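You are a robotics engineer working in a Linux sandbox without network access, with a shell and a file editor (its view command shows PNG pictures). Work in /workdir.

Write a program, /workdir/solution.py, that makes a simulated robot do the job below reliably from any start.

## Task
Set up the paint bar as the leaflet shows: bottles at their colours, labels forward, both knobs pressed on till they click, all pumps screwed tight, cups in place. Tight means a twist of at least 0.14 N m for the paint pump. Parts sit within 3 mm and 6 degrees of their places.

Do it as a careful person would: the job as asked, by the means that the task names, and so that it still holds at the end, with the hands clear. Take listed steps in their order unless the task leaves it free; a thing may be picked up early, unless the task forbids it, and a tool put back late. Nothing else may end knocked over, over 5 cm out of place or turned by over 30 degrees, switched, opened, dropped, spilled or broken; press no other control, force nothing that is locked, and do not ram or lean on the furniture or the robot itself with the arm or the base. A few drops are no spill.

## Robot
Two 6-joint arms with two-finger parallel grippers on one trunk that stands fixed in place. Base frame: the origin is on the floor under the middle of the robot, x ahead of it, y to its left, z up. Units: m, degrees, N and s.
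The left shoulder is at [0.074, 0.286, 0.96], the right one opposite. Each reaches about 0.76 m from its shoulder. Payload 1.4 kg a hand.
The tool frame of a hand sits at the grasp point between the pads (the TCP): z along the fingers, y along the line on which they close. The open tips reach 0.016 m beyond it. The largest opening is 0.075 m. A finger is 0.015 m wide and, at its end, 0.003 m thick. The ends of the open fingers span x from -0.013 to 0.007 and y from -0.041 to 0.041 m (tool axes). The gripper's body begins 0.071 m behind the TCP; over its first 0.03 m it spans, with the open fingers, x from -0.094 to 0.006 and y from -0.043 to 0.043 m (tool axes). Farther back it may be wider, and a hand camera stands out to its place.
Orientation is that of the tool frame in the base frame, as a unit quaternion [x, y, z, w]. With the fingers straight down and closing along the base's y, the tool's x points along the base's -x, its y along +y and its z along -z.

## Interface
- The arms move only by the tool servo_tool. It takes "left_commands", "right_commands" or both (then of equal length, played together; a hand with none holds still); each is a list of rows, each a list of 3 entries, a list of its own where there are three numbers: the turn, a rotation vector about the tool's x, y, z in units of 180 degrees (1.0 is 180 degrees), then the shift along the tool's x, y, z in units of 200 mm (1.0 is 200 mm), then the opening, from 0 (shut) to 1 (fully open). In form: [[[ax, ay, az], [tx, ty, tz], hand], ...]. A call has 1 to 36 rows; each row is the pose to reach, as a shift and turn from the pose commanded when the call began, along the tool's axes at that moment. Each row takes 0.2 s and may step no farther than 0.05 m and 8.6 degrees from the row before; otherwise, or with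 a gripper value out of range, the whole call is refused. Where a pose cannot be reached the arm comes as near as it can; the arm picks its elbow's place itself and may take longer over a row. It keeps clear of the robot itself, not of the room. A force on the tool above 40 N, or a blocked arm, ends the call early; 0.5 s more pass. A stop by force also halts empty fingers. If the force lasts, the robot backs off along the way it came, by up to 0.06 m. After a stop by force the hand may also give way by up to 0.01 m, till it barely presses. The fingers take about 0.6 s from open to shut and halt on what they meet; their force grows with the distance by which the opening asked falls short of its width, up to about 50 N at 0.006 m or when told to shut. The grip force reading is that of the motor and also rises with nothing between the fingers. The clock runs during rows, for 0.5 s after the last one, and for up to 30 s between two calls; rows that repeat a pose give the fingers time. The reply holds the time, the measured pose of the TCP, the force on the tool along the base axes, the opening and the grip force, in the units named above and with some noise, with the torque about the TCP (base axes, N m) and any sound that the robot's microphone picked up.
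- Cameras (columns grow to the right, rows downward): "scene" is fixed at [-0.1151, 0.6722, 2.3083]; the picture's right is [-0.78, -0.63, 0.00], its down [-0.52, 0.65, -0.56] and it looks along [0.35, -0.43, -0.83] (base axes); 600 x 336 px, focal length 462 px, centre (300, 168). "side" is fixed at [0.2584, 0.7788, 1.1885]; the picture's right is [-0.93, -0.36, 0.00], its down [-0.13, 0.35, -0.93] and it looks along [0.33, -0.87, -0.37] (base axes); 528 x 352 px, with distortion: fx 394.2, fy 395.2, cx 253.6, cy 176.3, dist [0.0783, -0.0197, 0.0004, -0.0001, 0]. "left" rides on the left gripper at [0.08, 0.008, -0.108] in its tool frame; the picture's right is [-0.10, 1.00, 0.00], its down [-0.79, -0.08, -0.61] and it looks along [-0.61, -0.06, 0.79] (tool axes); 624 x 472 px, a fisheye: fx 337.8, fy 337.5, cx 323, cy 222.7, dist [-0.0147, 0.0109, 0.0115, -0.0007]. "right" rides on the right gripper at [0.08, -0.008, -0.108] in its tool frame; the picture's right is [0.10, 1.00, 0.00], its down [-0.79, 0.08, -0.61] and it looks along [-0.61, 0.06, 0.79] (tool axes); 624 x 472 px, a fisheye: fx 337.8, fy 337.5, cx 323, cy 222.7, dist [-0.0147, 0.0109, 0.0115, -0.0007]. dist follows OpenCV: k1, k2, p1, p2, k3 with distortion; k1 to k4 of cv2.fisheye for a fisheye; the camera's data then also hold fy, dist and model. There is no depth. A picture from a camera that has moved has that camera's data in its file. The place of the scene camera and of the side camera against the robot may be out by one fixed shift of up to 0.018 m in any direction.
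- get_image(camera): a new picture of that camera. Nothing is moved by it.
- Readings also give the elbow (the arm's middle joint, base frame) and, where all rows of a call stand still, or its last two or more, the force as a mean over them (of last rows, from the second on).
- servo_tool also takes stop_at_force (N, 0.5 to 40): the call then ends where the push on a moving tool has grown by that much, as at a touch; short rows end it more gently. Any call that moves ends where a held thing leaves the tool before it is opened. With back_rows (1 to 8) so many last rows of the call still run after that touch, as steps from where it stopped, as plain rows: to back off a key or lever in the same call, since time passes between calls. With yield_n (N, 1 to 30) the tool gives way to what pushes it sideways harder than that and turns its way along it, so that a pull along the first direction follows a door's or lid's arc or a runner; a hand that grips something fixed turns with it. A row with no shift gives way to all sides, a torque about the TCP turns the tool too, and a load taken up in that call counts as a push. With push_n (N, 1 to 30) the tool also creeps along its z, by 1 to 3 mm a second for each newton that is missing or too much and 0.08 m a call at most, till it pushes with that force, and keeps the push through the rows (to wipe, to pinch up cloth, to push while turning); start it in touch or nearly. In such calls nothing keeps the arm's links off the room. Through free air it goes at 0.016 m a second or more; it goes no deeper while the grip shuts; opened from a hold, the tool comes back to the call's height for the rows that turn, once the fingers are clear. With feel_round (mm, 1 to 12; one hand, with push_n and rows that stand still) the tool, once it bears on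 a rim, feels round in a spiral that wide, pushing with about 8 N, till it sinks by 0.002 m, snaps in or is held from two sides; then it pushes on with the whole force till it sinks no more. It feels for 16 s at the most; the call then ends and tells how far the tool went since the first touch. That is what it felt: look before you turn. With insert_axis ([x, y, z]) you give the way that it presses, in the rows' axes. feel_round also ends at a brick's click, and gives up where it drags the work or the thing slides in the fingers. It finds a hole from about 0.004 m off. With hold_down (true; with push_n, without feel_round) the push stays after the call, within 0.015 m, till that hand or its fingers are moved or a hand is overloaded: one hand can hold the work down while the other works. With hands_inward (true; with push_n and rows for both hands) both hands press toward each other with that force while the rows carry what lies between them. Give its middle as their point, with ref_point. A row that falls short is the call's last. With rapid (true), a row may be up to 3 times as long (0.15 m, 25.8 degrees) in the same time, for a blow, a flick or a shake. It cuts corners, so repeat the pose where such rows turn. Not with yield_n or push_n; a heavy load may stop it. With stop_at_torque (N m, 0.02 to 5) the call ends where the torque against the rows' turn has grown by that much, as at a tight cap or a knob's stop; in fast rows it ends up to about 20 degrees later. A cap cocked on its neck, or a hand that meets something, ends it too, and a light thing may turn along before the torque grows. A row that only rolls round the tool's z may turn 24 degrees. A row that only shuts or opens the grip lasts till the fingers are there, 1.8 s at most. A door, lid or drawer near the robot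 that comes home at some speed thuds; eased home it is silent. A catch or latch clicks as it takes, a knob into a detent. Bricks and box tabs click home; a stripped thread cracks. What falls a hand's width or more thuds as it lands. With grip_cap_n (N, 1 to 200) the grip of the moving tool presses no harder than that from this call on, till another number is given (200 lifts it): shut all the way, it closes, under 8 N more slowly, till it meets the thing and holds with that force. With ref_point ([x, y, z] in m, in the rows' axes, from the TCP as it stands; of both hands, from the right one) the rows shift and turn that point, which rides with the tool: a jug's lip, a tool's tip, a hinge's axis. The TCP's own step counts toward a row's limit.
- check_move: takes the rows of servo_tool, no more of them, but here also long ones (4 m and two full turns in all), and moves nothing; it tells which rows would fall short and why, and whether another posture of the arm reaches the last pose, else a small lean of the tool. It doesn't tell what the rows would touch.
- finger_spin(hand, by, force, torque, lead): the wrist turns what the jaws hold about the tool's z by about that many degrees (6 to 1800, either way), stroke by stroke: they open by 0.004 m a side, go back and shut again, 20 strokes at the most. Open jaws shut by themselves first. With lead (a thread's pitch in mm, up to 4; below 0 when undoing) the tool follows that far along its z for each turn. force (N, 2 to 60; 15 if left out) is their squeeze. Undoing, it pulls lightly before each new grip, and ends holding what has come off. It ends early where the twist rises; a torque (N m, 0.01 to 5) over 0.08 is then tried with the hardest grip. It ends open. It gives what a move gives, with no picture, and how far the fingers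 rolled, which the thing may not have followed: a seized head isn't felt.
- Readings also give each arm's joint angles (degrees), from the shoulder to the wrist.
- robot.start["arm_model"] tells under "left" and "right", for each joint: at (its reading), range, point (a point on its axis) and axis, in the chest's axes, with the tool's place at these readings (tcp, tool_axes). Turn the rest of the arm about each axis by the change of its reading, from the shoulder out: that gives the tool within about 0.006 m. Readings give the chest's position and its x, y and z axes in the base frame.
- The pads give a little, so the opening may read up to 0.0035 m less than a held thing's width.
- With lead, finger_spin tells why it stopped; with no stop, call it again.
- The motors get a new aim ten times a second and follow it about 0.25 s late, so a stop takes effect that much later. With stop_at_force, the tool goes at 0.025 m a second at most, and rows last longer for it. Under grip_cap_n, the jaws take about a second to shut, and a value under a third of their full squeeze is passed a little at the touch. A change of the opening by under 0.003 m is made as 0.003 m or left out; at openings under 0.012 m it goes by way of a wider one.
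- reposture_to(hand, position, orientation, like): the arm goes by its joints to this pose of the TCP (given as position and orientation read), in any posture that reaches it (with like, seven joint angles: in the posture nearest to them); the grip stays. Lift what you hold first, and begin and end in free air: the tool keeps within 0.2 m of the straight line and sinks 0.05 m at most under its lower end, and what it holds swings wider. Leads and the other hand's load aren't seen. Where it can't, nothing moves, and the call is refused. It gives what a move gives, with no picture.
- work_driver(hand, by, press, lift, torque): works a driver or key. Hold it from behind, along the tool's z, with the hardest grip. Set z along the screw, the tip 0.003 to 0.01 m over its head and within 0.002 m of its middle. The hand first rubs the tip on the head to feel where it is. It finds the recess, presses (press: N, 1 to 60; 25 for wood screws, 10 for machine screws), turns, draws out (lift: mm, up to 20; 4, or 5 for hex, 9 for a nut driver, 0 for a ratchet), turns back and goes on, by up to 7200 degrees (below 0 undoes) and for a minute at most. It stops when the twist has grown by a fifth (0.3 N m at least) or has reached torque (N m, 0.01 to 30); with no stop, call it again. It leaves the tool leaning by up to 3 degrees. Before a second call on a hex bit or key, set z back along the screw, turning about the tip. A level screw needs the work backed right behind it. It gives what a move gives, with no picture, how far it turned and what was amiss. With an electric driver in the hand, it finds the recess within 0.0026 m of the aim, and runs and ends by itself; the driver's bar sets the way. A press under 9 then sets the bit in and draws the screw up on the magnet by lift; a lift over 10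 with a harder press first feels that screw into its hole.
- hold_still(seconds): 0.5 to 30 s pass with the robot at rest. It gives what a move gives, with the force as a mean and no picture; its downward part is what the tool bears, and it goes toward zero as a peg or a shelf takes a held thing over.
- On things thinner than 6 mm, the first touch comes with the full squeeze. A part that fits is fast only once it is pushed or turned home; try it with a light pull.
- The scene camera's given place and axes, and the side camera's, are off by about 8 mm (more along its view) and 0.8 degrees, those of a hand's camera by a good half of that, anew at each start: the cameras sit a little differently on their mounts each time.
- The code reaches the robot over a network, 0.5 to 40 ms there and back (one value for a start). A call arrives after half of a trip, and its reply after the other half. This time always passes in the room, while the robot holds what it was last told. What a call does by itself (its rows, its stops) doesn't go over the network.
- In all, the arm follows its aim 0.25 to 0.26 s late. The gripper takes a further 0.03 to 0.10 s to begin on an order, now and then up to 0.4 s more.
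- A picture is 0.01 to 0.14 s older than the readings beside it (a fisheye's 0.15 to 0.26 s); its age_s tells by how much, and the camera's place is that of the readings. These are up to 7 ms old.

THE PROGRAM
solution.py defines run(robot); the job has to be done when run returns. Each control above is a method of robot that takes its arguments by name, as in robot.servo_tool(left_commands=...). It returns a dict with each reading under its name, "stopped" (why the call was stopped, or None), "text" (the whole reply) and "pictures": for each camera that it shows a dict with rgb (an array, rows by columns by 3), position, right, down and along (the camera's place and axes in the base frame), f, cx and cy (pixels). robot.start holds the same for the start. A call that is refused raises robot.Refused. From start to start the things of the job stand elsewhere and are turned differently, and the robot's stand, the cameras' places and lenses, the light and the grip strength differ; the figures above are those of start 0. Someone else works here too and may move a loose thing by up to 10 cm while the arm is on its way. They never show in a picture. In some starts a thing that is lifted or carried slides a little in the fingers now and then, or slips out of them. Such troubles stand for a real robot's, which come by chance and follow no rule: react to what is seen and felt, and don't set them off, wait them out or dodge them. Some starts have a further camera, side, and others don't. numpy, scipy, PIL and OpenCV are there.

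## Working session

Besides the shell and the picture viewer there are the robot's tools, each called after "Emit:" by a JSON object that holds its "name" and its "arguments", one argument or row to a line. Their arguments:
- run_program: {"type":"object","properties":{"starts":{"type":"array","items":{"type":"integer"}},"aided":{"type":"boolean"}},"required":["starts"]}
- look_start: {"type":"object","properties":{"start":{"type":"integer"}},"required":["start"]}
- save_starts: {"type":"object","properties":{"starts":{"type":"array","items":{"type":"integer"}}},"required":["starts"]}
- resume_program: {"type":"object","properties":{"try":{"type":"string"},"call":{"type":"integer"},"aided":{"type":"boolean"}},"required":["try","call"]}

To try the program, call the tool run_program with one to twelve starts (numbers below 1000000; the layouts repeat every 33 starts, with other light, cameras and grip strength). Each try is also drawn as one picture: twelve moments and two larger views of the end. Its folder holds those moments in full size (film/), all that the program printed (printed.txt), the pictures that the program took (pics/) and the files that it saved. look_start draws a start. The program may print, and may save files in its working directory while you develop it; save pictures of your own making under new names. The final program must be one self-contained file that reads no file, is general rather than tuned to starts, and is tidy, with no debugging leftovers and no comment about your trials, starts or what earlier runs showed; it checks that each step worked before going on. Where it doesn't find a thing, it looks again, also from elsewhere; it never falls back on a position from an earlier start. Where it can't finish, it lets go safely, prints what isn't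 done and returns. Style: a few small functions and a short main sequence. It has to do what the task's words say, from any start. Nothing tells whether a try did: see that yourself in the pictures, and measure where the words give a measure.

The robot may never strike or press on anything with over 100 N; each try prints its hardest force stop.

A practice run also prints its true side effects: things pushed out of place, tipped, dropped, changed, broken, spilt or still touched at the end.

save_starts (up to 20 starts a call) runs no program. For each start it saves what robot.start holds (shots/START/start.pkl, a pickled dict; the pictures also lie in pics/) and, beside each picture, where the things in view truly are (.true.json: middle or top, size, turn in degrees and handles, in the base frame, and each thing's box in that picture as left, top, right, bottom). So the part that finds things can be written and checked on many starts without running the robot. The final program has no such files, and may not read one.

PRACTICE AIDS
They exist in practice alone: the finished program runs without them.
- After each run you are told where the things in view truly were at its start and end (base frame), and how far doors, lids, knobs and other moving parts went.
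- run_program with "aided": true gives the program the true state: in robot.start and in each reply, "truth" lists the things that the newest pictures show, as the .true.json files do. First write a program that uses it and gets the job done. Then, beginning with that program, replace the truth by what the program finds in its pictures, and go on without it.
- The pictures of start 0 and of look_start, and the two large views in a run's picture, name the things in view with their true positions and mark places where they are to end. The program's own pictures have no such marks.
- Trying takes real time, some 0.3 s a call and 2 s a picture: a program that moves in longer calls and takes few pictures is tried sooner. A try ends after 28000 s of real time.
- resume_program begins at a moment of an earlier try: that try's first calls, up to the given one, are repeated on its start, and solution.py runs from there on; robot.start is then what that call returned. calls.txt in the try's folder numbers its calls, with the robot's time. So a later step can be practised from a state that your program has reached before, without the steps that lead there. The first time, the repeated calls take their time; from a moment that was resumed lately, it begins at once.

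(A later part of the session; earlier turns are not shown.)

```bash
cd /workdir; cat src/80_handling*
```

```text
# ---------------------------------------------------------------- taking and putting

SQUEEZE = {"cup": 5, "pump": 30}


def reach_for(world, plan, thing):
    """Brings the open fingers round the thing, guided by the hand's camera."""
    arm, planned, grip = plan.arm, thing.pose, as_taken(plan.grip)["pose"]
    park(world, world.other(arm))
    set_fingers(world, arm, plan.grip["opening"])
    travel(world, arm, arm.joints.solve(planned @ grip @ BACK_OFF))
    for back_off, tries in ((0.02, 2), (0.0, 6)):
        world.look(arm, *filter(None, (thing.parent, thing)))
        if thing.missed or norm(gap(planned, thing.pose)[3:]) > 0.015:
            raise Trouble(f"the {thing.name} is not where it was")
        arm.settle(thing.pose @ grip @ at(z=-back_off), 0.0016, tries)
    if arm.miss(thing.pose @ grip) > 0.0045:
        arm.back_off()
        raise Trouble(f"the fingers do not get round the {thing.name}")


def shut(plan, thing, force):
    """Shuts the fingers on the thing. If they are stopped, or end too wide or too narrow, they open again."""
    plan.arm.hold = plan.grip
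    with suppress(Trouble):
        plan.arm.grip(0, force)
        if -0.005 < plan.arm.width - plan.grip["width"] < 0.004:
            return
    thing.lost = not thing.parent
    let_go(plan.arm, plan.grip["opening"])
    raise Trouble(f"the fingers missed the {thing.name}")


def close_on(plan, thing):
    """Shuts the fingers; the thing then rides on the hand."""
    arm, swung = plan.arm, plan.arm.pose @ at(yaw=-plan.grip["skew"])
    shut(plan, thing, SQUEEZE.get(thing.name, 200))
    held = inv(swung if plan.grip["skew"] else arm.pose) @ thing.pose
    centred = at(y=-(held @ plan.grip["pose"])[1, 3]) @ held
    thing.put(arm.joints, arm.pose @ centred, thing.play(2 + 8 * abs(plan.grip["skew"])) + spread(1, 1))
    arm.load = thing


def let_go(arm, opening):
    thing, arm.load = arm.load, None
    if thing:
        thing.put(None, thing.pose, thing.play(2))
    arm.grip(opening)
    arm.back_off()


def look_at_load(world, arm, *things):
    """Looks at the load and at these things, and gives those that are proved.
    A load that is missed may have swung round the line on which the fingers close."""
    load, proved = arm.load, world.look(arm, *things, arm.load)
    if not load.missed:
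        return proved
    view, others = world.snap(arm), world.solids(load, *world.arms)
    swings = arm.pose @ at(z=0.008) @ pose(rot(1, rad(np.arange(-90, 91, 10)))) @ at(z=-0.008) @ load.local
    fits = [fit(view, load.shape, T, load.play(4), view.screens + others) for T in swings]
    best = max(fits, key=lambda each: (each.support - 0.6 * load.kind.proof) * np.sqrt(each.count))
    if load.proved_by(best):
        load.put(arm.joints, best.pose, load.play(4))
    return world.look(arm, *things, load)


def take(world, plan, thing, height=0.03):
    """Picks the thing up, provided that it can then be carried to this height over the plan's place."""
    arm, lift = plan.arm, pick_lift(thing)
    world.tried.append(thing.pose @ plan.grip["pose"])
    park(world, world.other(arm))
    ends = shifted(np.array([thing.pose @ as_taken(plan.grip)["pose"], plan.place @ plan.grip["pose"]]), np.array([lift, UP * height]))
    if not Router(world, arm, arm.joints.solve(ends), thing, plan.grip).route():
        raise NoWay(f"there is no way to carry the {thing.name}")
    reach_for(world, plan, thing)
    close_on(plan, thing)
    arm.glide(shifted(arm.pose, lift))
    look_at_load(world, arm)


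def set_down(world, arm, place, opening):
    thing = arm.load
    travel(world, arm, arm.joints.solve(shifted(place, UP * 0.03) @ inv(thing.local)))
    look_at_load(world, arm)
    arm.glide(shifted(place, UP * 0.005) @ inv(thing.local))
    arm.glide(place @ inv(thing.local), 0.006, -UP * (thing.kind.weight + 0.5))
    let_go(arm, opening)
    thing.trust(1)
    world.look(arm, thing)


def plan_in_hand(world, arm, places, lift):
    """The best of the places for the load, held as it is."""
    grip = arm.as_held()
    costs = rate(world, arm, arm.load, places, np.array([grip]), lift)[:, 0]
    return Plan(costs.min(), arm, grip, places[costs.argmin()]) if np.isfinite(costs).any() else NO_PLAN


def let_down(world, arm):
    """Lowers the load on the spot till it or the hand is just over something, and lets go."""
    path = arm.line(shifted(arm.pose, UP * (TABLE - arm.pose[2, 3])))
    balls = Router(world, arm, path[[0, -1]], arm.load, arm.as_held()).balls(path)
    room = clearance([*world.solids(arm, arm.load), (TABLE_TOP, at(world.edge, 0, TABLE))], *balls).min(1)
    arm.follow(path[np.logical_and.accumulate((room > min(room[0], 0.002) - 0.002) & arm.reaches(path))], 0.01)
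    let_go(arm, arm.hold["opening"])


def put_away(world, arm):
    """Brings the load to the handiest free place. Where that fails time and again, it is let down on the spot."""
    for _ in range(3):
        plan = plan_in_hand(world, arm, free_places(world, arm.load, strict=False), 0.03)
        if plan.arm:
            with suppress(NoWay):
                return set_down(world, arm, plan.place, plan.grip["opening"])
    if world.setbacks < 3 or arm.load.middle[0] < world.edge + 0.02:
        raise Trouble(f"there is no room for the {arm.load.name}")
    let_down(world, arm)


def free_hands(world):
    for arm in sorted(world.arms, key=lambda arm: bool(arm.load)):
        if thing := arm.load:
            put_away(world, arm)
            thing.orient()
        park(world, arm)


def loose_parts(world, *names):
    return [thing for thing in world.named(*names) if not thing.parent]


def difficulty(world, thing):
    return min(taking_costs(world, arm, thing, GRIPS[thing.name]).min() for arm in world.arms)


def handiest(world, name):
    """The loose thing of this kind that is easiest to take, unless one lies on the base."""
    if not (loose := loose_parts(world, name)):
        raise Trouble(f"no {name} is to be seen")
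    return min(loose, key=lambda thing: difficulty(world, thing)
               - 20 * (norm(apply(inv(world.base.pose), thing.middle)[:2] / BASE.half[:2], np.inf) < 1))


def lay_aside(world, thing, keep_out):
    """Moves a thing to a free place outside these solids. Tells whether there was a way."""
    plan = min(plans(world, thing, free_places(world, thing, keep_out), 0.03, False), key=lambda plan: plan.cost, default=NO_PLAN)
    if plan.arm:
        take(world, plan, thing)
        set_down(world, plan.arm, plan.place, plan.grip["opening"])
    return bool(plan.arm)


def make_room(world, thing):
    """If the thing is hard to take, lays aside the loose part that is most in the way."""
    skin, now, costs = apply(thing.pose, thing.shape.skin), difficulty(world, thing), {}
    for other in loose_parts(world, *PARTS) if now > 9 else ():
        place, apart = other.local, cdist(skin, apply(other.pose, other.shape.skin)).min()
        if other is not thing and apart < 0.1:
            other.local = shifted(place, -UP)
            costs[other] = min(difficulty(world, thing), 50) + 30 * apart
            other.local = place
    for other in sorted(costs, key=costs.get):
        if costs[other] < now - 2 and lay_aside(world, other, [(Balls(skin, np.full(len(skin), 0.08)), np.eye(4))]):
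            return


def take_for(world, thing, seat, fair):
    """Takes the thing by the best plan whose ways are free. Gives the plan, and whether it leads to the seat."""
    lift = seat.mouths[0].rim + HOVER
    for _ in range(5):
        with suppress(NoWay):
            make_room(world, thing)
            plan, final = plan_move(world, thing, world.base.pose @ seat.poses, lift, fair)
            if plan.arm:
                take(world, plan, thing, lift if final else 0.03)
                return plan, final
    thing.lost = True
    raise Trouble(f"there is no way to take the {thing.name}")


def fetch(world, seat):
    """Takes a thing for the seat with a grip that can seat it, laying it down on the way if need be. Gives the plan.
    After every other setback, a thing that is still in the hand is tried as it is held."""
    for arm in world.arms:
        if arm.load and arm.load.name == seat.name and arm.hold["final"] and world.setbacks % 2:
            arm.load.orient()
            plan = plan_in_hand(world, arm, world.base.pose @ seat.poses, seat.mouths[0].rim + HOVER)
            if plan.cost < 12 and not len(arm.load.doubtful_faces):
                return plan
    if any(arm.load for arm in world.arms):
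        free_hands(world)
    thing = handiest(world, seat.name)
    for fair in (7, 8, 10, 14, 30):
        if len(thing.doubtful_faces) or thing.name in ("knob", "pump"):
            examine(world, thing)
        plan, final = take_for(world, thing, seat, fair)
        if final:
            return plan
        set_down(world, plan.arm, plan.place, plan.grip["opening"])
    raise Trouble(f"there is no way to seat the {thing.name}")


# ---------------------------------------------------------------- seating

HOVER = 0.012


def nearest_place(world, seat, T):
    """Of the seat's poses on the base, the one that is turned most like this pose in the room."""
    return seat.poses[norm(gap(world.base.pose @ seat.poses, T)[:, :3], axis=1).argmin()]


def over(world, arm, place, height, beside=(0, 0)):
    """The tool's pose that holds the load this high over its place on the base."""
    return world.base.pose @ shifted(place, (*beside, height)) @ inv(arm.load.local)


def height_over(world, thing, place):
    """How far the thing is over its place, where it is farthest."""
    return (apply(inv(world.base.pose) @ thing.pose, thing.shape.skin) - apply(place, thing.shape.skin))[:, 2].max()


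def sits(world, thing, place, proud=0.0042):
    """Whether the thing is seen at its place, or at most this proud of it."""
    off, height = gap(place, inv(world.base.pose) @ thing.pose), height_over(world, thing, place)
    return not thing.missed and norm(off[:3]) < rad(20) and norm(off[3:5]) < 0.007 and -0.01 < height < proud


def occupant(world, seat):
    """The thing that sits in the seat, if any. From then on it rides on the base."""
    for thing in world.named(seat.name):
        place = nearest_place(world, seat, thing.pose)
        if not thing.parent and sits(world, thing, place):
            thing.put(world.base, world.base.pose @ place, spread((0.3, 0.3, 1), 0.6))
        if thing.parent is world.base and norm((thing.local - place)[:2, 3]) < 0.02:
            return thing


def line_up(world, arm, place, height):
    """Holds the load this high over its place, as both cameras see it."""
    thing, seen = arm.load, []
    thing.loosen(thing.play(1.5))
    world.base.loosen(world.base.play(0.7))
    for _ in range(3):
        arm.settle(over(world, arm, place, height), 0.002, 2)
        for eye in (arm, world.other(arm)):
            seen += world.look(eye, world.base, thing)
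        if thing not in seen and thing.missed or not any(world.base in (each, each.parent) for each in seen):
            raise Trouble(f"the {thing.name} is not to be seen over its seat")
        step = gap(arm.pose, over(world, arm, place, height))
        if norm(step[3:]) + 0.1 * norm(step[:3]) < 0.004:
            break
    if thing.name != "pump" and thing.signs.max() > thing.signs[0] + 0.5:
        raise Trouble(f"the {thing.name} is the wrong way round")
    if clearance(world.obstacles(thing, *world.arms), *arm.balls(arm.joints.solve(over(world, arm, place, 0)))).min() < -0.0035:
        raise Trouble(f"the {thing.name} has slid too far in the fingers")


def sunk(world, arm, spot, rim):
    """How far a spot of the tool is under a height of the base."""
    return rim - apply(inv(world.base.pose) @ arm.pose, spot)[2]


def hook_in(world, arm, place, mouth, draw):
    """Tips the load so that one corner dips into the seat, and draws it into the seat's corner, twisting a little."""
    corner, way = place[:3, 3] + mouth.foot, np.sign(mouth.foot[:2])
    spot, push = apply(arm.load.local @ inv(place), corner), world.base.pose[:3, :3] @ (*way * draw, -1)

    def tipped(twist):
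        turn = Rotation.from_rotvec([-0.002 / mouth.foot[1], 0.002 / mouth.foot[0], twist * 0.0008 / mouth.foot[0]])
        return at(*corner) @ pose(turn.as_matrix()) @ at(*-corner) @ place

    arm.settle(over(world, arm, tipped(0), mouth.rim + 0.003, -0.0025 * way), 0.0013, 3, spot)
    arm.glide(over(world, arm, tipped(0), mouth.rim - 0.005, -0.0025 * way), 0.004, -UP, spot)
    for twist in (0, 1, -1, 2, -2):
        arm.glide(over(world, arm, tipped(twist), max(mouth.rim - 0.007, 0)), 0.004, push, spot)
        note('hook', twist, 1e3 * (apply(inv(world.base.pose) @ arm.pose, spot) - corner))
        if sunk(world, arm, spot, corner[2] + mouth.rim) > min(0.0065, mouth.rim / 2):
            arm.glide(over(world, arm, place, 0), 0.004, push - UP * arm.load.kind.weight, spot)
            return True
    return False


def spiral(radius, pitch):
    radii = radius * np.sqrt(np.linspace(0, 1, 120))
    return radii[:, None] * rot(2, 2 * np.pi * radii / pitch)[:, :2, 0]


def stir_in(world, arm, place, mouth):
    """Dips the load's foot into the mouth. Where it lands on the rim, it is stirred round under a light load."""
    spot, rim = apply(arm.load.local, mouth.foot), apply(place, mouth.foot) + UP * mouth.rim

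    def offset():
        return apply(inv(world.base.pose) @ arm.pose, spot) - rim

    def dips(beside):
        arm.glide(over(world, arm, place, mouth.rim - 0.007, beside), 0.004, -0.5 * UP, spot)
        note('dip', 1e3 * beside, 1e3 * offset())
        return offset()[2] < -0.004

    for start in mouth.play * np.array([(0, 0), (1, 1), (-1, -1), (1, -1), (-1, 1)]):
        arm.settle(over(world, arm, place, mouth.rim + 0.003, start), mouth.play / 2, 3, spot)
        if dips(start):
            return True
        stirring = [over(world, arm, place, mouth.rim - 0.003, start + step) for step in spiral(0.005, 0.0012)]
        arm.follow(arm.joints.solve(np.array(stirring)), 0.003, 0 * UP, spot)
        if dips(offset()[:2]):
            return True
        arm.glide(over(world, arm, place, mouth.rim + 0.004, offset()[:2]), 0.01, 0 * UP, spot)
    return False


def lower_in(world, arm, place, seat):
    """Lowers the load into its seat. Tells whether it is seen to sit there."""
    thing = arm.load
    for mouth in seat.mouths:
        if mouth is not seat.mouths[0]:
            arm.glide(over(world, arm, place, mouth.rim + 0.007), 0.01)
        line_up(world, arm, place, mouth.rim + 0.007)
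        if not (hook_in(world, arm, place, mouth, seat.draw) if seat.draw else stir_in(world, arm, place, mouth)):
            return False
    arm.glide(over(world, arm, place, 0), 0.006, -UP * (thing.kind.weight + 1))
    for eye in (arm, world.other(arm)):
        world.look(eye, world.base, thing)
    note('sits', '%.1f' % (1e3 * height_over(world, thing, place)), true_of(world, thing))
    return sits(world, thing, place, seat.proud)


def insert(world, plan, seat):
    """Brings the load over its seat and puts it in, under the other hand's eye."""
    arm, thing, clear, eyes = plan.arm, plan.arm.load, seat.mouths[0].rim + HOVER, []
    place = nearest_place(world, seat, plan.place)
    travel(world, arm, arm.joints.solve(over(world, arm, place, clear)))
    if not any(world.base in (each, each.parent) for each in look_at_load(world, arm, world.base)) and world.base.missed:
        raise Trouble("the base is not where it was")
    for _ in range(3):
        low, points = over(world, arm, place, 0), apply(thing.pose, thing.shape.skin)
        eyes.append(watch(world, arm, points[points[:, 2] < points[:, 2].min() + 0.055], np.array([low, low @ BACK_OFF]), eyes))
        if lower_in(world, arm, place, seat):
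            let_go(arm, plan.grip["opening"])
            world.look(world.other(arm), world.base, thing)
            if thing.name in COLOURS and (len(thing.doubtful_faces) or thing.signs.argmax()):
                examine(world, thing)
            note('sits', '%.1f' % (1e3 * height_over(world, thing, place)))
            if occupant(world, seat):
                return
            break
        arm.glide(over(world, arm, place, clear))
    raise Trouble(f"the {thing.name} does not sit in its seat")


# ---------------------------------------------------------------- making fast

SEATED, TIGHT = 0.17, 0.22
PITCH = 0.003


def press_on(world, knob):
    """Presses on the knob with the shut fingers, harder and harder, till it clicks."""
    grips = WORKING_GRIPS["knob"]
    rated = [(arm, taking_costs(world, arm, knob, grips)) for arm in world.arms]
    plan = min((Plan(costs.min(), arm, grips[costs.argmin()], None) for arm, costs in rated), key=lambda plan: plan.cost)
    if plan.cost == np.inf:
        raise Trouble("there is no way to press the knob")
    arm, tip = plan.arm, np.array([0, 0, 0.016])
    reach_for(world, plan, knob)
    arm.heard.clear()
    arm.glide(shifted(arm.pose, -0.005 * UP), 0.004, -2 * UP, tip)
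    touch = arm.pose
    for force in (8, 14, 20, 25, 30, 34, 37):
        arm.glide(pose(touch[:3, :3], arm.pose[:3, 3]), 0.008, -force * UP, tip)
        note('press', force, 1e3 * (arm.pose - touch)[:3, 3], arm.force, arm.heard[-1])
        knob.fast = any("snap" in sound or "click" in sound for sound in arm.heard)
        if knob.fast or norm(gap(touch, arm.pose)[3:]) > 0.02:
            break
    arm.glide(touch, 0.02, 0 * UP)
    arm.back_off()
    world.base.loosen(world.base.play(1.5))
    if not knob.fast:
        raise Trouble("the knob does not click")


def twist_on(arm, pump, stroke):
    """Turns the gripped collar by this many degrees, or till it resists. Tells whether it is tight."""
    tool, axis, hard = arm.pose, at(*pump.pose[:3, 3]), 0
    for angles in np.array_split(rad(np.arange(5, stroke + 1, 5)), (stroke + 20) // 30):
        screw = at(z=-PITCH * angles / (2 * np.pi), yaw=-angles)
        arm.follow(arm.joints.solve(axis @ screw @ inv(axis) @ tool), 0.02, -2 * UP)
        twists = [arm.twist(axis[:3, 3])]
        while len(twists) < 3 and twists[0] > 0.13:
            arm.pause()
            twists.append(arm.twist(axis[:3, 3]))
        note('turned %.0f' % deg(angles[-1]), 'twist', np.round(twists, 2).tolist(), arm.force, arm.heard[-1])
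        if np.mean(twists) > (TIGHT if hard else TIGHT + 0.05):
            return True
        if hard or arm.width < arm.hold["width"] - 0.005:
            break
        if not (hard := np.mean(twists) > SEATED):
            step = angles[-1] - angles[0] + rad(5)
            pump.local = pump.local @ at(z=-PITCH * step / (2 * np.pi), yaw=-step)
    return False


def turn_once(world, pump):
    """One stroke on the pump's collar. The grip is so light that it slips before the thread is harmed."""
    plan = plan_stroke(world, pump, WORKING_GRIPS["pump"], pump.pose @ at(yaw=-rad(np.arange(0, 241, 10))), 0.045)
    if not (arm := plan.arm):
        raise Trouble("there is no way to turn the pump")
    reach_for(world, plan, pump)
    shut(plan, pump, 18)
    note('stroke', arm.side, len(plan.place), 'w %.1f' % (1e3 * arm.width), arm.reply[arm.side + '_grasp_force'], true_of(world, pump))
    try:
        pump.fast = twist_on(arm, pump, 10 * len(plan.place) - 10)
        arm.glide(arm.pose, 0.02, 0 * UP)
    finally:
        let_go(arm, plan.grip["opening"])
        world.base.loosen(world.base.play(1))


def screw_on(world, pump):
    pump.trust(0.3 if world.setbacks else 1.5)
    for _ in range(24):
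        if len(pump.doubtful_faces):
            examine(world, pump)
        pump.orient()
        pump.trust(1.5)
        turn_once(world, pump)
        if pump.fast:
            return
    raise Trouble("the pump does not get tight")


FASTEN = {"knob": press_on, "pump": screw_on}


# ---------------------------------------------------------------- the base

CARRY = 0.028


def base_goal(world):
    """Near the robot, midway between the trays, with its front towards the robot."""
    trays = [tray.pose[1, 3] for tray in world.named("left tray", "right tray")]
    return at(max(world.edge + 0.085, 0.40), np.mean(trays) if len(trays) == 2 else world.base.pose[1, 3], TABLE, -np.pi / 2)


def base_way(start, goal, turn):
    """The poses of the base as it is drawn to the goal's place and then turned by this angle, just off the table."""
    shift = (goal - start)[:3, 3] * (1, 1, 0)
    drawn = shifted(start, np.linspace(0 * shift, shift, int(100 * norm(shift)) + 2) + UP * CARRY)
    return np.r_[drawn, drawn[-1] @ at(yaw=np.linspace(0, turn, int(12 * abs(turn)) + 2)[1:])]


def clear_site(world):
    """Lays aside the parts that are where the base is to stand."""
    site = [(BASE, base_goal(world))]
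    for thing in loose_parts(world, *PARTS):
        if clearance(site, apply(thing.pose, thing.shape.skin)).min() < 0.012 and not lay_aside(world, thing, site):
            raise Trouble(f"there is no room for the {thing.name}")


def carry_base(world, plan):
    arm, base = plan.arm, world.base
    reach_for(world, plan, base)
    close_on(plan, base)
    tools = plan.place @ inv(base.local)
    try:
        arm.settle(tools[0], 0.003, 2)
        arm.follow(arm.joints.solve(tools), 0.02)
    finally:
        if arm.width > 0.002:
            down = shifted(arm.pose, UP * (tools[0, 2, 3] - CARRY - arm.pose[2, 3]))
            arm.glide(down, 0.008, 0 * UP)
            arm.glide(down, 0.008, -UP * base.kind.weight)
        let_go(arm, plan.grip["opening"])
        base.put(None, at(*base.pose[:2, 3], TABLE, heading(base.pose)), base.play(4))
    if base not in world.look(arm, base) and base.missed:
        raise Trouble("the base is not where it was put")


def place_base(world):
    """Sets the empty base where both arms can work on it."""
    base = world.base
    for _ in range(8):
        goal = base_goal(world)
        turn = wrap(heading(goal) - heading(base.pose))
        if norm((goal - base.pose)[:2, 3]) < 0.02 and abs(turn) < rad(7):
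            return
        free_hands(world)
        clear_site(world)
        ways = [base_way(base.pose, goal, each) for each in (turn, turn - np.sign(turn) * 2 * np.pi)]
        plan = min((plan_stroke(world, base, GRIPS["base"], way, CARRY) for way in ways), key=lambda plan: plan.cost)
        if not plan.arm:
            plan = plan_stroke(world, base, WORKING_GRIPS["base"], ways[0][:9], CARRY)
        if not plan.arm:
            raise Trouble("the base is out of reach")
        carry_base(world, plan)
```

```bash
cd /workdir; cat src/55_arm.py src/65_grips.py src/90_main.py src/40_belief.py
```

```text
# ---------------------------------------------------------------- driving an arm

WIDEST = 0.075
BACK_OFF = at(z=-0.04)


class Trouble(Exception):
    """A step went wrong; it may be tried again."""


class NoWay(Trouble):
    """A move was not begun."""


def read_tool(reply, side):
    return pose(Rotation.from_quat(reply[side + "_orientation"]).as_matrix(), reply[side + "_position"])


def read_camera(picture):
    return pose(np.transpose([picture["right"], picture["down"], picture["along"]]), picture["position"])


# The joints are springs (N m per radian) with friction: each trails its order by a slack that builds up over a short way.
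# The shoulder's slack grows with the weight on it.
STIFFNESS = np.array([80, 80, 75, 10.5, 10, 10])
SLACK, SLACK_GAIN = rad([0.24, 0.2, 0.45, 0.42, 0.32, 0.34]), rad([0, 0.045, 0, 0, 0, 0])
SLACK_WAY = rad([0.25, 0.08, 0.07, 0.11, 0.19, 0.15])


def trail(slack, move, most):
    full = most * np.sign(move)
    return full + (slack - full) * np.exp(-abs(move) / SLACK_WAY)


class Arm:
    """Poses are true poses in the room; q are joint angles as the arm reads them.
    The order last given is q plus the slack, the flex under the load's weight and the press, and a trim."""

    def __init__(self, robot, belief, side):
        self.robot, self.side, self.opening, self.tables, self.heard = robot, side, WIDEST, [], []
        self.load, self.hold, self.stops = None, None, np.zeros((0, 6))
        reading = read_tool(robot.start, side)
        self.mount = inv(reading) @ read_camera(robot.start["pictures"][side])
        self.joints = Joints(belief, side, inverse(side, reading))
        self.camera = Frame(belief, self.joints, self.mount, spread(0.3, 4))
        self.order, self.slack, self.trim = self.joints.q, np.zeros(6), np.zeros(6)
        self.read(robot.start)

    @property
    def pose(self):
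        return self.joints.pose

    def as_held(self):
        """The grip on the load as it is seen to be."""
        grip = self.hold.copy()
        grip["pose"] = inv(self.load.local)
        return grip

    def read(self, reply):
        self.reply, self.width = reply, reply[self.side + "_width"]
        self.force = np.array(reply.get(self.side + "_mean force", reply[self.side + "_contact_force"]))
        self.joints.stand_at(inverse(self.side, read_tool(reply, self.side)))
        self.heard.append(str(reply.get("heard")))

    def balls(self, q=None, width=None):
        q, width = self.joints.q if q is None else q, self.width if width is None else width
        centres, radii = arm_balls(self.side, q + self.joints.bias, width)
        return apply(self.joints.foot, centres), radii

    def flex(self, qs, push=None, spot=None):
        """How far the orders must lead the joints to bear the load, and to push with a force at a spot of the tool."""
        axes, points, tools = chain(self.side, qs)
        middle = apply(self.load.local, self.load.shape.centre) if self.load else np.zeros(3)
        forces = [(middle, UP * self.load.kind.weight if self.load else 0 * UP), (middle if spot is None else spot, 0 * UP if push is None else push)]
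        return sum(np.cross(axes, apply(tools, where)[..., None, :] - points) @ force for where, force in forces) / STIFFNESS

    def most_slack(self, q):
        return SLACK + SLACK_GAIN * abs(weight_torques(self.side, q))

    def twist(self, point):
        """The torque on the hand about an upright axis through a point."""
        return self.reply[self.side + "_ft_torque"][2] + np.cross(self.pose[:3, 3] - point, self.force)[2]

    def play(self, orders, **options):
        """Runs one row for each order."""
        steps = inv(forward(self.side, self.order)) @ forward(self.side, orders)
        rows = [[(rotvec(step) / np.pi).tolist(), (step[:3, 3] / 0.2).tolist(), self.opening / WIDEST] for step in steps]
        try:
            self.read(self.robot.servo_tool(**{self.side + "_commands": rows}, **options))
        except self.robot.Refused as refusal:
            raise Trouble(f"a move was refused ({refusal})") from None
        self.order = orders[-1]
        if self.reply["stopped"]:
            self.take_stop(self.reply["stopped"])

    def take_stop(self, reason):
        """A stop sets the order to the place reached. It is harmless if the arm only lagged at the end of a long reach."""
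        q, aim = self.joints.q, self.order - self.slack - self.trim - self.flex(self.order)
        sag = self.flex(q) * ("left the tool" not in reason)
        self.slack, self.trim = -np.clip(sag, -self.most_slack(q), self.most_slack(q)), np.zeros(6)
        self.order = q + sag + self.slack
        if "blocked" not in reason or norm(gap(*forward(self.side, [q, aim]))[3:]) > 0.05 or norm(self.force) > 12:
            raise Trouble(f"the {self.side} arm was {reason}")

    def pause(self, rows=1, **options):
        self.play([self.order] * rows, **options)

    def reaches(self, qs):
        return self.joints.room(qs) > min(-rad(1.5), self.joints.room(self.joints.q) - 0.01)

    def follow(self, path, pace=0.04, push=None, spot=None):
        """Goes along a dense path, at most the pace (m) a row, starting and stopping gently.
        With a push (N) it is in touch with something; else it goes through free air."""
        if not self.reaches(path).all():
            raise Trouble(f"the {self.side} arm cannot reach")
        while len(path):
            slacks, most = [self.slack], self.most_slack(path[-1])
            for move in np.diff(np.r_[[self.joints.q], path], axis=0):
                slacks.append(trail(slacks[-1], move, most))
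            orders = np.r_[[self.order], path + slacks[1:] + self.flex(path, push, spot) + self.trim]
            steps = gap(*forward(self.side, [orders[:-1], orders[1:]]))
            way = np.r_[0, np.cumsum(np.maximum(norm(steps[:, :3], axis=1) / min(rad(8), 4 * pace), norm(steps[:, 3:], axis=1) / pace) + 1e-9)]
            end = max(np.searchsorted(way, 22, "right") - 1, 1)
            time = np.linspace(0, 1, min(int(1.3 * way[end]) + 2, 35))[1:]
            marks = way[end] * (time - 0.3 * np.sin(2 * np.pi * time) / (2 * np.pi))
            self.slack = slacks[end]
            rows = np.transpose([np.interp(np.r_[0, marks, way[end]], way, joint) for joint in orders.T])
            self.play(rows[1:])
            if push is None and not self.reply["stopped"]:
                self.review(rows, path[end - 1])
            path = path[end:]

    def review(self, rows, aim):
        """After rows meant for free air: goes back along them if the arm has met something, else learns from them."""
        weight, q = self.load.kind.weight if self.load else 0.0, self.joints.q
        short = norm(gap(*forward(self.side, [q, aim]))[3:])
        resisted = (norm(self.force + UP * weight) - weight / 2) * (short > 0.004)
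        if resisted > (3.8 if short > 0.018 else 7):
            self.play(rows[max(norm(rows - q, axis=1).argmin() - 2, 0):][::-1])
            raise Trouble(f"the {self.side} arm has met something")
        if resisted < 4.5:
            self.learn(aim - q, self.most_slack(q))

    def learn(self, short, most):
        """Puts down what a move fell short by to slack, then to trim, and the rest to a misjudged order."""
        slack = np.clip(self.slack + 0.77 * short, -most, most)
        trim, bound = self.trim + short + self.slack - slack, most + 0.4 * abs(self.flex(self.joints.q))
        self.slack, self.trim = slack, np.clip(trim, -bound, bound)
        self.order = self.order + self.trim - trim

    def line(self, T):
        """The path on which the tool goes straight to a pose."""
        step = gap(self.pose, T)
        return self.joints.solve(between(self.pose, T, np.linspace(0, 1, int(100 * norm(step[3:]) + 30 * norm(step[:3])) + 2)[1:]))

    def glide(self, T, pace=0.02, push=None, spot=None):
        self.follow(self.line(T), pace, push, spot)

    def glide_towards(self, T, pace=0.02):
        """Goes as far as the joints allow."""
        path = self.line(T)
        self.follow(path[np.logical_and.accumulate(self.reaches(path))], pace)

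    def back_off(self):
        self.glide_towards(self.pose @ BACK_OFF)

    def miss(self, aim, point=(0, 0, 0)):
        """How far this point of the tool is from where the pose puts it; the height matters less."""
        return norm((apply(aim, point) - apply(self.pose, point)) * (1, 1, 0.55)) + 0.02 * norm(gap(self.pose, aim)[:3])

    def settle(self, aim, within, tries, point=(0, 0, 0)):
        for _ in range(tries):
            if self.miss(aim, point) > within:
                self.glide(aim)

    def grip(self, opening, force=200):
        self.opening = np.clip(opening, 0, WIDEST)
        self.pause(grip_cap_n=force)

    def snap(self, picture=None):
        """A view of the hand's camera."""
        if picture is None:
            self.pause()
            picture = self.robot.get_image(camera=self.side)["pictures"][self.side]
            self.joints.stand_at(inverse(self.side, read_camera(picture) @ inv(self.mount)))
        view = View(picture, self.width, self.camera.local)
        if len(self.tables) < 9:
            self.tables.append(table_colour(view.rgb))
        view.arm, view.q, view.lag, view.camera = self, self.joints.q, self.joints.lag, self.camera.pose
        view.table = np.median(self.tables, 0)
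        return view


# ---------------------------------------------------------------- ways to hold the things

GRIP = np.dtype([("pose", float, (4, 4)), ("width", float), ("opening", float), ("cost", float), ("final", bool), ("skew", float)])
ROUND = np.arange(0, 360, 10)


def grips(point, depth, width, opening, azimuths, tilts, rolls=(0, 180), best=0, cost=0.0, final=True, skews=(0,), axis=(0, 0)):
    """Grips in a thing's own axes (mm, degrees), with the finger tips this deep past the point.
    The point is turned about the axis by each azimuth. Those that are not final only serve to lay the thing elsewhere.
    Fingers that come skew swing the thing round as they shut."""
    azimuth, tilt, roll, skew = grid(azimuths, tilts, rolls, skews)
    found = np.zeros(len(tilt), GRIP)
    points = (rot(2, rad(azimuth)) @ np.array(point) + (*axis, 0)) / 1e3
    found["pose"] = tool_pose(points, rad(azimuth), rad(tilt), rad(roll)) @ at(z=depth / 1e3 - 0.016)
    found["width"], found["opening"], found["final"], found["skew"] = width / 1e3, opening / 1e3, final, rad(skew)
    found["cost"] = cost + abs(tilt - best) / 60 + abs(skew) / 12
    return found


def as_taken(grips):
    """The grips as the fingers come to them."""
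    taken = grips.copy()
    taken["pose"] = grips["pose"] @ at(yaw=grips["skew"])
    return taken


def usable(shape, *families):
    """The grips in which the hand, but for its finger tips, is clear of the thing, both shut and open."""
    found = np.concatenate(families)
    for version, key, room in ((np.copy, "width", 0.004), (as_taken, "opening", 0.0)):
        balls = hand_balls(found[key] + room)
        free = clearance([(shape, np.eye(4))], apply(version(found)["pose"], balls[..., :3]), balls[..., 3])
        found = found[((free > np.clip(-0.1 * balls[..., 2] - 0.002, 0.0005, 0.01)) | (balls[..., 2] > 0.004)).all(1)]
    return found


GRIPS = {
    "base": usable(BASE, *[grips((way * BACK_ROW, y, 24), 9, 16.6, 42, [90 * way], (0, 15, 30, 45), cost=abs(y) / 2)
                           for way in (1, -1) for y in (0, 66, -66)],
                   *[grips((x, way * 61.4, 24), 9, 11.3, 36, [90 - 90 * way], (0, 15, 30, 45), cost=0.5) for way in (1, -1) for x in (33, -33)]),
    **dict.fromkeys(COLOURS, usable(
        BOTTLES["white"], grips((0, 0, 123.5), 10, 22, 50, ROUND, (0, 15, 30, 45, 60, 75, 88), best=20),
        *[grips((0, 0, z), 4, 47.2, opening, (0, 90, 180, 270), np.arange(30, 151, 15), best=60, cost=cost + abs(z - 60) / 40, final=False)
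          for z in (20, 40, 60, 85) for opening, cost in ((66, 1), (58, 2))])),
    "plate": usable(PLATE, *[grips((x, 0, 4), 5, 42, opening, (0, 180), (0, 10, 20, 30, 45), cost=cost + abs(x) / 30)
                             for x in range(-66, 67, 22) for opening, cost in ((62, 0), (53, 1))]),
    "knob": usable(KNOB, *[grips((0, 0, 3), depth, 18.4, 36, ROUND, np.arange(0, 140, 10), best=45, cost=cost) for depth, cost in ((6.5, 0), (3.5, 0.5))],
                   grips((0, 0, 0), 5, 29, 44, ROUND, [90], (90, 270), best=90, cost=1, final=False)),
    "pump": usable(PUMP, *[grips((0, 0, z), depth, 33, 50, ROUND, np.arange(0, 130, 10), best=30, cost=cost) for z, depth, cost in ((0, 9, 0), (2, 4, 0.4))],
                   *[grips((0, 0, z), 4.5, width, width + 18, ROUND, np.arange(30, 151, 15), best=90, cost=cost, final=False)
                     for z, width, cost in ((-22, 12, 0.5), (-55, 6, 1), (30, 21, 1))],
                   *[grips((0, 0, z), 4, 6, 20, ROUND, np.arange(30, 151, 10), best=90, cost=cost, final=False, skews=(-26, -13, 0, 13, 26))
                     for z, cost in ((-78, 1.2), (-100, 1.5))],
                   *[grips((0, 0, z), 2, width, width + 10, np.arange(0, 360, 7.5), np.arange(20, 161, 10), best=90, cost=6, final=False, skews=skews)
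                     for z, width, skews in ((30, 21, (-10, 0, 10)), (17, 9, (-10, 0, 10)), (-100, 6, (-26, -13, 0, 13, 26)))],
                   *[grips(point, 4, width, width + 10, ROUND, [90], (90, 270), best=90, cost=cost, final=False, skews=(-13, 0, 13))
                     for point, width, cost in (((-12, 0, 0), 18, 1), ((-9.5, 0, 30), 10.8, 6))]),
    "rail": usable(RAIL, grips((0, 0, 10), 4, 46, 66, (0, 180), (0, 15, 30, 45), final=False),
                   grips((2, 0, 16), 6, 32, 44, (90, 270), (0, 20, 40, 45, 50), best=45),
                   *[grips((x, y, 16), 6, 6, 20, (0, 180), (0, 15, 30), cost=0.5) for x in (33, -33) for y in (20, -20)]),
    "cup": usable(CUP, grips((0, 0, 29), 7, 38, 53, ROUND, (0, 15, 30, 45), best=15),
                  grips((0, 0, 24), 6, 37.5, 53, ROUND, (45, 55, 65), best=15, cost=1),
                  *[grips((0, 0, z), 6, width, 53, ROUND, tilts, best=90, cost=2, final=False)
                    for z, width, tilts in ((20, 37, (75, 90, 105)), (12, 34.5, (120, 135, 150)))]),
}
# The grips that draw a far base nearer by a post, the shut fingers just over a knob, and the grips that turn a pump.
WORKING_GRIPS = {
    "base": usable(BASE, *[grips((0, 0, 75), 10, 11.6, 40, ROUND, (45, 60, 75), best=60, axis=(x, BACK_ROW)) for x in POSTS]),
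    "knob": usable(KNOB, grips((0, 0, 14.5), -5, 0, 0, ROUND, (5, 10, 15, 25), [0], best=10)),
    "pump": usable(Shape(PUMP.solids, bulges=[Prism(None, 12, 18, 26, 35, 21.5)]),
                   grips((0, 0, 3), 5, 33, 45, ROUND, (5, 15, 25, 35), [0], best=15),
                   grips((-2, 0, 30), 4, 21, 34, (-20, -10, 0, 10, 20, 160, 170, 180, 190, 200), (5, 15, 25, 35), [0], best=15, cost=9)),
}


# ---------------------------------------------------------------- when something has gone wrong

def draw_clear(world, arm):
    """Raises the load straight up till it is free of the other things."""
    thing = arm.load
    raised = shifted(thing.pose, np.outer(np.arange(0, 0.13, 0.01), UP))
    free = clearance(world.solids(thing, *world.arms), apply(raised, thing.shape.skin)).min(1) > 0.005
    arm.glide_towards(raised[free.argmax()] @ inv(thing.local), 0.01)


def seek_dropped(world, arm):
    """Looks whether what has left the hand is still there, or has dropped into the seat under it."""
    thing = arm.load
    let_go(arm, WIDEST / 2)
    for place in (world.base.pose @ nearest_place(world, seat, thing.pose) for seat in SEATS if seat.name == thing.name):
        if norm((place - thing.pose)[:2, 3]) < 0.012:
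            thing.put(None, place, thing.play(2))
    thing.lost = thing not in world.look(arm, thing)


def check_load(world, arm):
    """Where the load is not seen where it is thought to be, it is sought where it was gripped."""
    thing = arm.load
    if thing not in look_at_load(world, arm) and world.setbacks > 1:
        thing.put(arm.joints, arm.pose @ inv(arm.hold["pose"]), thing.play(4))
        thing.trust(0.1)
        look_at_load(world, arm)
    draw_clear(world, arm)


def take_stock(world):
    """Gets the hands clear, and looks the table over anew."""
    for arm in world.arms:
        if arm.load and arm.width < 0.002:
            seek_dropped(world, arm)
        elif arm.load:
            check_load(world, arm)
        elif clearance(world.obstacles(arm), *arm.balls()).min() < 0.003:
            arm.back_off()
    survey(world)


def persist(world, step, *arguments):
    """Does a step. After a setback it takes stock and tries again. Tells whether it was done."""
    world.tried = []
    for world.setbacks in range(9):
        try:
            if world.setbacks:
                take_stock(world)
            step(world, *arguments)
            return True
        except Trouble as trouble:
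            print("Setback:", trouble)
    return False


# ---------------------------------------------------------------- the job

def is_done(world, seat):
    thing = occupant(world, seat)
    return bool(thing) and (thing.fast or seat.name not in FASTEN)


def install(world, seat):
    if not any(thing.parent is world.base for thing in world.things):
        place_base(world)
    if not occupant(world, seat):
        insert(world, fetch(world, seat), seat)
    if not is_done(world, seat):
        FASTEN[seat.name](world, occupant(world, seat))


def undone(world):
    return [seat for seat in SEATS if not is_done(world, seat)]


def run(robot):
    world = World(robot)
    if persist(world, survey):
        for _ in range(len(SEATS) + 3):
            if not undone(world) or not persist(world, install, undone(world)[0]):
                break
    persist(world, free_hands)
    names = [seat.name for seat in undone(world)]
    print("Not done: " + ", ".join(names) if names else "The paint bar is set up.")
# ---------------------------------------------------------------- what the robot believes

def spread(turn, shift):
    """The covariance of a nudge from its spreads in degrees and millimetres."""
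    return np.diag(np.r_[rad(turn) * np.ones(3), np.array(shift) * np.ones(3) / 1e3]) ** 2


class Belief:
    """A Kalman filter over the errors of the joints, the cameras' mounts and the things' poses."""

    def __init__(self):
        self.cov, self.frames = np.zeros((0, 0)), []

    def enrol(self, frame, cov):
        frame.block = slice(len(self.cov), len(self.cov) + len(cov))
        self.cov = np.pad(self.cov, (0, len(cov)))
        self.frames.append(frame)
        self.loosen(frame, cov)

    def loosen(self, frame, cov, keep=1.0):
        """Adds doubt about a frame, and keeps the given share of its old error."""
        self.cov[frame.block] *= np.reshape(keep, (-1, 1))
        self.cov[:, frame.block] *= keep
        self.cov[frame.block, frame.block] += cov

    def doubt(self, slope):
        return slope @ self.cov @ slope.T

    def absorb(self, slope, doubt, found):
        gain = self.cov @ slope.T @ np.linalg.inv(np.eye(6) + found.information @ doubt)
        steps = gain @ found.pull
        self.cov -= gain @ found.information @ slope @ self.cov
        self.cov = (self.cov + self.cov.T) / 2
        for frame in self.frames:
            frame.correct(steps[frame.block])


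class Frame:
    """Something that rides on its parent, or stands in the room, at a pose that is not known exactly."""

    def __init__(self, belief, parent, local, cov):
        self.belief, self.parent, self.local = belief, parent, local
        belief.enrol(self, cov)

    @property
    def pose(self):
        return self.parent.pose @ self.local if self.parent else self.local

    def correct(self, step):
        self.local = nudged(self.local, step)

    def slope(self, point):
        """How the errors nudge a frame that rides on this one at the point."""
        slope = self.parent.slope(point) if self.parent else np.zeros((6, len(self.belief.cov)))
        R = self.parent.pose[:3, :3] if self.parent else np.eye(3)
        slope[:, self.block] += np.block([[R, 0 * R], [np.cross(R.T, point - self.pose[:3, 3]).T, R]])
        return slope

    def loosen(self, cov, keep=1.0):
        """Adds doubt that is given in the room's axes."""
        R = np.kron(np.eye(2), self.parent.pose[:3, :3] if self.parent else np.eye(3))
        self.belief.loosen(self, R.T @ cov @ R, keep)

    def put(self, parent, T, cov):
        """Starts afresh at a pose in the room."""
        self.parent, self.local = parent, inv(parent.pose) @ T if parent else T
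        self.loosen(cov, keep=0.0)


class Joints:
    """Where an arm truly is: its stand and its joints' zeros are off, it sags, it has slack, and its turret has play."""

    ZERO, SAG = rad([0.3, 0.5, 0.5, 2.8, 1.8, 2.8]), rad([0, 0.06, 0.15, 0.4, 0.4, 0.1])
    SLACK, PLAY = rad(0.12), rad(0.14)

    def __init__(self, belief, side, q):
        self.belief, self.side, self.q, self.lag, self.errors = belief, side, q, 0.0, np.zeros(18)
        self.stand = Frame(belief, None, at(*shoulder(side)), spread(0.5, (6, 4, 3)))
        belief.enrol(self, np.diag(np.r_[self.ZERO, self.SAG, np.full(6, self.SLACK)]) ** 2)
        self.correct(0)

    def overreach(self, q):
        """An arm whose wrist is far off its zero reads the less truly, the more it is stretched out."""
        return (self.errors[3] / rad(5)) ** 4 * np.maximum(rad(60) - q[..., 2], 0)

    def basis(self, q):
        slacks = 1 + min(12 * self.overreach(q), 12) * np.array([0, 1, 1, 1, 0, 0])
        return np.c_[np.eye(6), np.diag(weight_torques(self.side, q)), np.diag(slacks)]

    def correct(self, step):
        self.errors += step
        self.mix, self.foot = self.basis(self.q), self.stand.pose @ at(*-shoulder(self.side))
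        self.bias = self.mix @ self.errors - self.lag * np.eye(6)[0]
        self.pose = self.place(self.q)

    def place(self, q):
        """The tool's true pose at these readings."""
        return self.foot @ forward(self.side, q + self.bias)

    def solve(self, T):
        """The readings at which the tool truly has this pose."""
        return inverse(self.side, inv(self.foot) @ T) - self.bias

    def room(self, q):
        """How far the readings are from the joints' ends, which come sooner where a joint's zero is off."""
        shift = 1.5 * self.bias
        return np.minimum(q + np.minimum(shift, 0) - JOINT_MIN, JOINT_MAX - q - np.maximum(shift, 0)).min(-1)

    def slope(self, point):
        slope = self.stand.slope(point)
        slope[:, self.block] = jacobian(self.side, self.q + self.bias, apply(inv(self.foot), point)) @ self.mix
        return slope

    def lag_at(self, q):
        return np.clip(self.lag + q[0] - self.q[0], -self.PLAY, self.PLAY)

    def stand_at(self, q, lag=None):
        """Takes a new reading; the farther the arm has moved, the less is left of its old slack."""
        keep = np.exp(-norm(q - self.q) / 1.5 - min(norm(q - self.q), 0.02))
        shares = np.r_[np.ones(12), np.full(6, keep)]
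        self.belief.loosen(self, np.diag((1 - shares ** 2) * self.SLACK ** 2), shares)
        self.q, self.lag = q, self.lag_at(q) if lag is None else lag
        self.correct((shares - 1) * self.errors)
```

```bash
cd /workdir/w; cat t113.py; python t113.py 030 | head -70
```

```text
import glob,re,sys
for f in sorted(glob.glob(f'/workdir/runs/{sys.argv[1]}_start*/log.txt')):
    out=[]; tot=0; last=0; print(f.split('/')[3])
    for l in open(f,errors='ignore'):
        if m:=re.match(r'#  stroke (\w)\w+ (\d+) w ([\d.]+) ([\d.]+)',l): tot+=last; last=0; head=f'|{m[1]}{float(m[4]):.0f}N'
        if m:=re.match(r'#  turned (\d+) twist \[(.*?)\]',l):
            last=int(m[1]); t=[float(x) for x in m[2].split(',')]
            if t[0]>0.13 or out: out.append(f'{head} {tot+last}:{100*sum(t)/len(t):.0f}'); head=''
        if 'SETBACK' in l and out: out.append('!'+l.split('|')[0].split()[-1][:4] if 'left the tool' not in l else '!left')
        if l.startswith('#  [pump'): print('   ',' '.join(out)); out=[]; tot=last=0
030_start110
    |l17N 720:23  750:21 |l16N 780:17  810:19  835:32
    |l18N 730:36
    |l16N 720:18 |r14N 750:29
    |r16N 710:18  740:9 !some |r18N 770:66
030_start111
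    |l14N 710:17  735:18  760:28
    |r15N 730:27
    |r15N 710:19  740:16 !some |r14N 770:33
    |r14N 720:21  745:37
030_start112
    |l17N 730:35
    |l16N 720:23  750:36
    |l16N 730:27
    |l17N 720:24  745:26
030_start113
    |l15N 710:18  735:20 !some |r15N 765:20  795:5 |r14N 825:13  855:5  885:15 !left |l14N 915:4 !left |l15N 945:58
    |r15N 720:21  750:31
    |r15N 720:24  750:34
    |r15N 725:23  750:24
030_start114
    |r15N 720:18 |l15N 750:28
    |r15N 750:24  780:48
    |r16N 765:29
    |r16N 730:27  760:31
030_start115
    |l14N 740:17  770:17 |l16N 800:8  830:50
    |r17N 730:11  760:16  785:19  810:11 |r17N 840:29
    |r17N 720:21 |r16N 750:23  780:17 |r15N 810:18  840:6 !left |r17N 870:23  900:50
030_start116
    |l14N 710:15 |l17N 740:20  770:28
    |r17N 720:21 |l16N 750:10  780:17  810:13  840:25 !left |l17N 870:25  895:29
    |r16N 710:16  735:21  760:21 |r16N 790:19  820:26
    |r17N 720:25  750:18 !some !some |r16N 780:14  810:44
030_start117
    |l16N 705:13  730:23 |l14N 760:27
    |r14N 720:21  750:46
    |r17N 730:35
    |r17N 720:22  750:13 |r15N 780:14  805:23  830:26
030_start118
    |l15N 730:25  760:13 |r15N 790:27
    |r16N 720:21  750:11 |r15N 780:12  810:17  840:69
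    |r16N 720:23 |r15N 750:31
    |r15N 710:18  740:20 !pump |r15N 770:69
030_start119
    |r15N 710:19  735:22
    |r16N 710:17  735:34
    |r16N 715:20  740:7 !some |r16N 770:28
    |r15N 705:14  730:27 |r16N 760:16  790:12 !left |r15N 820:28
```

```bash
cd /workdir; grep -h "turned" runs/030_start112/log.txt | head -40 | cut -c1-140
```

```text
#  turned 30 twist [-0.03] [ 0.5 -0.8  2.3] None
#  turned 60 twist [0.07] [-1.4 -0.3  1.3] None
#  turned 90 twist [0.07] [-2.8 -1.   2.5] None
#  turned 115 twist [0.02] [-1.  -0.9  1.5] None
#  turned 140 twist [0.01] [-1.8 -0.6  1.2] None
#  turned 30 twist [0.02] [-1.8 -1.4  2.8] None
#  turned 60 twist [0.02] [-1.3  0.4  2.2] None
#  turned 90 twist [0.05] [-0.7 -0.5  3. ] None
#  turned 120 twist [0.02] [ 1.4 -0.1  2.7] None
#  turned 150 twist [-0.0] [ 0.8 -0.2  2.7] None
#  turned 175 twist [0.1] [ 0.3 -0.2  2.8] None
#  turned 200 twist [0.02] [0.9 1.2 3.1] None
#  turned 30 twist [0.06] [ 0.8 -0.3  0.9] None
#  turned 60 twist [0.06] [-0.1 -0.4  0.5] None
#  turned 85 twist [0.04] [-1.  -1.1  1. ] None
#  turned 110 twist [0.04] [-0.3 -0.4  0.7] None
#  turned 135 twist [0.04] [-1.   0.2  1.7] None
#  turned 160 twist [0.02] [0.8 0.4 2. ] None
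#  turned 30 twist [0.05] [-1.3  0.6  1.5] None
#  turned 60 twist [0.03] [-0.9  0.   0.9] None
#  turned 90 twist [0.04] [-1.1  1.5  1.8] None
#  turned 120 twist [0.01] [ 2.3 -1.2  2.7] None
#  turned 150 twist [0.04] [ 0.7 -0.4  1.3] None
#  turned 175 twist [0.05] [0.3 1.  2.3] None
#  turned 200 twist [0.09] [1.1 0.7 1.7] None
#  turned 30 twist [0.34, 0.36, 0.34] [ 0.3 -0.8  2.7] None
#  turned 30 twist [-0.0] [0.3 0.6 1.4] None
#  turned 60 twist [0.04] [0.3 0.7 2.3] None
#  turned 85 twist [0.01] [2.  0.3 4.2] None
#  turned 110 twist [0.08] [1.2 1.  4.3] None
#  turned 30 twist [0.02] [-2.3  0.7  1.7] None
#  turned 60 twist [0.02] [0.8 0.8 4. ] None
#  turned 85 twist [0.01] [2.4 0.5 2.7] None
#  turned 110 twist [0.03] [ 2.3 -1.   1.7] None
#  turned 135 twist [0.02] [-0.4 -0.3  1.8] None
#  turned 160 twist [0.01] [0.2 0.2 3.2] None
#  turned 30 twist [0.04] [-1.7 -0.4  1.9] None
#  turned 60 twist [0.03] [-1.2  1.2  1.6] None
#  turned 90 twist [0.01] [-1.   1.8  2.8] None
#  turned 120 twist [0.03] [-0.3  0.1  2.1] None
```

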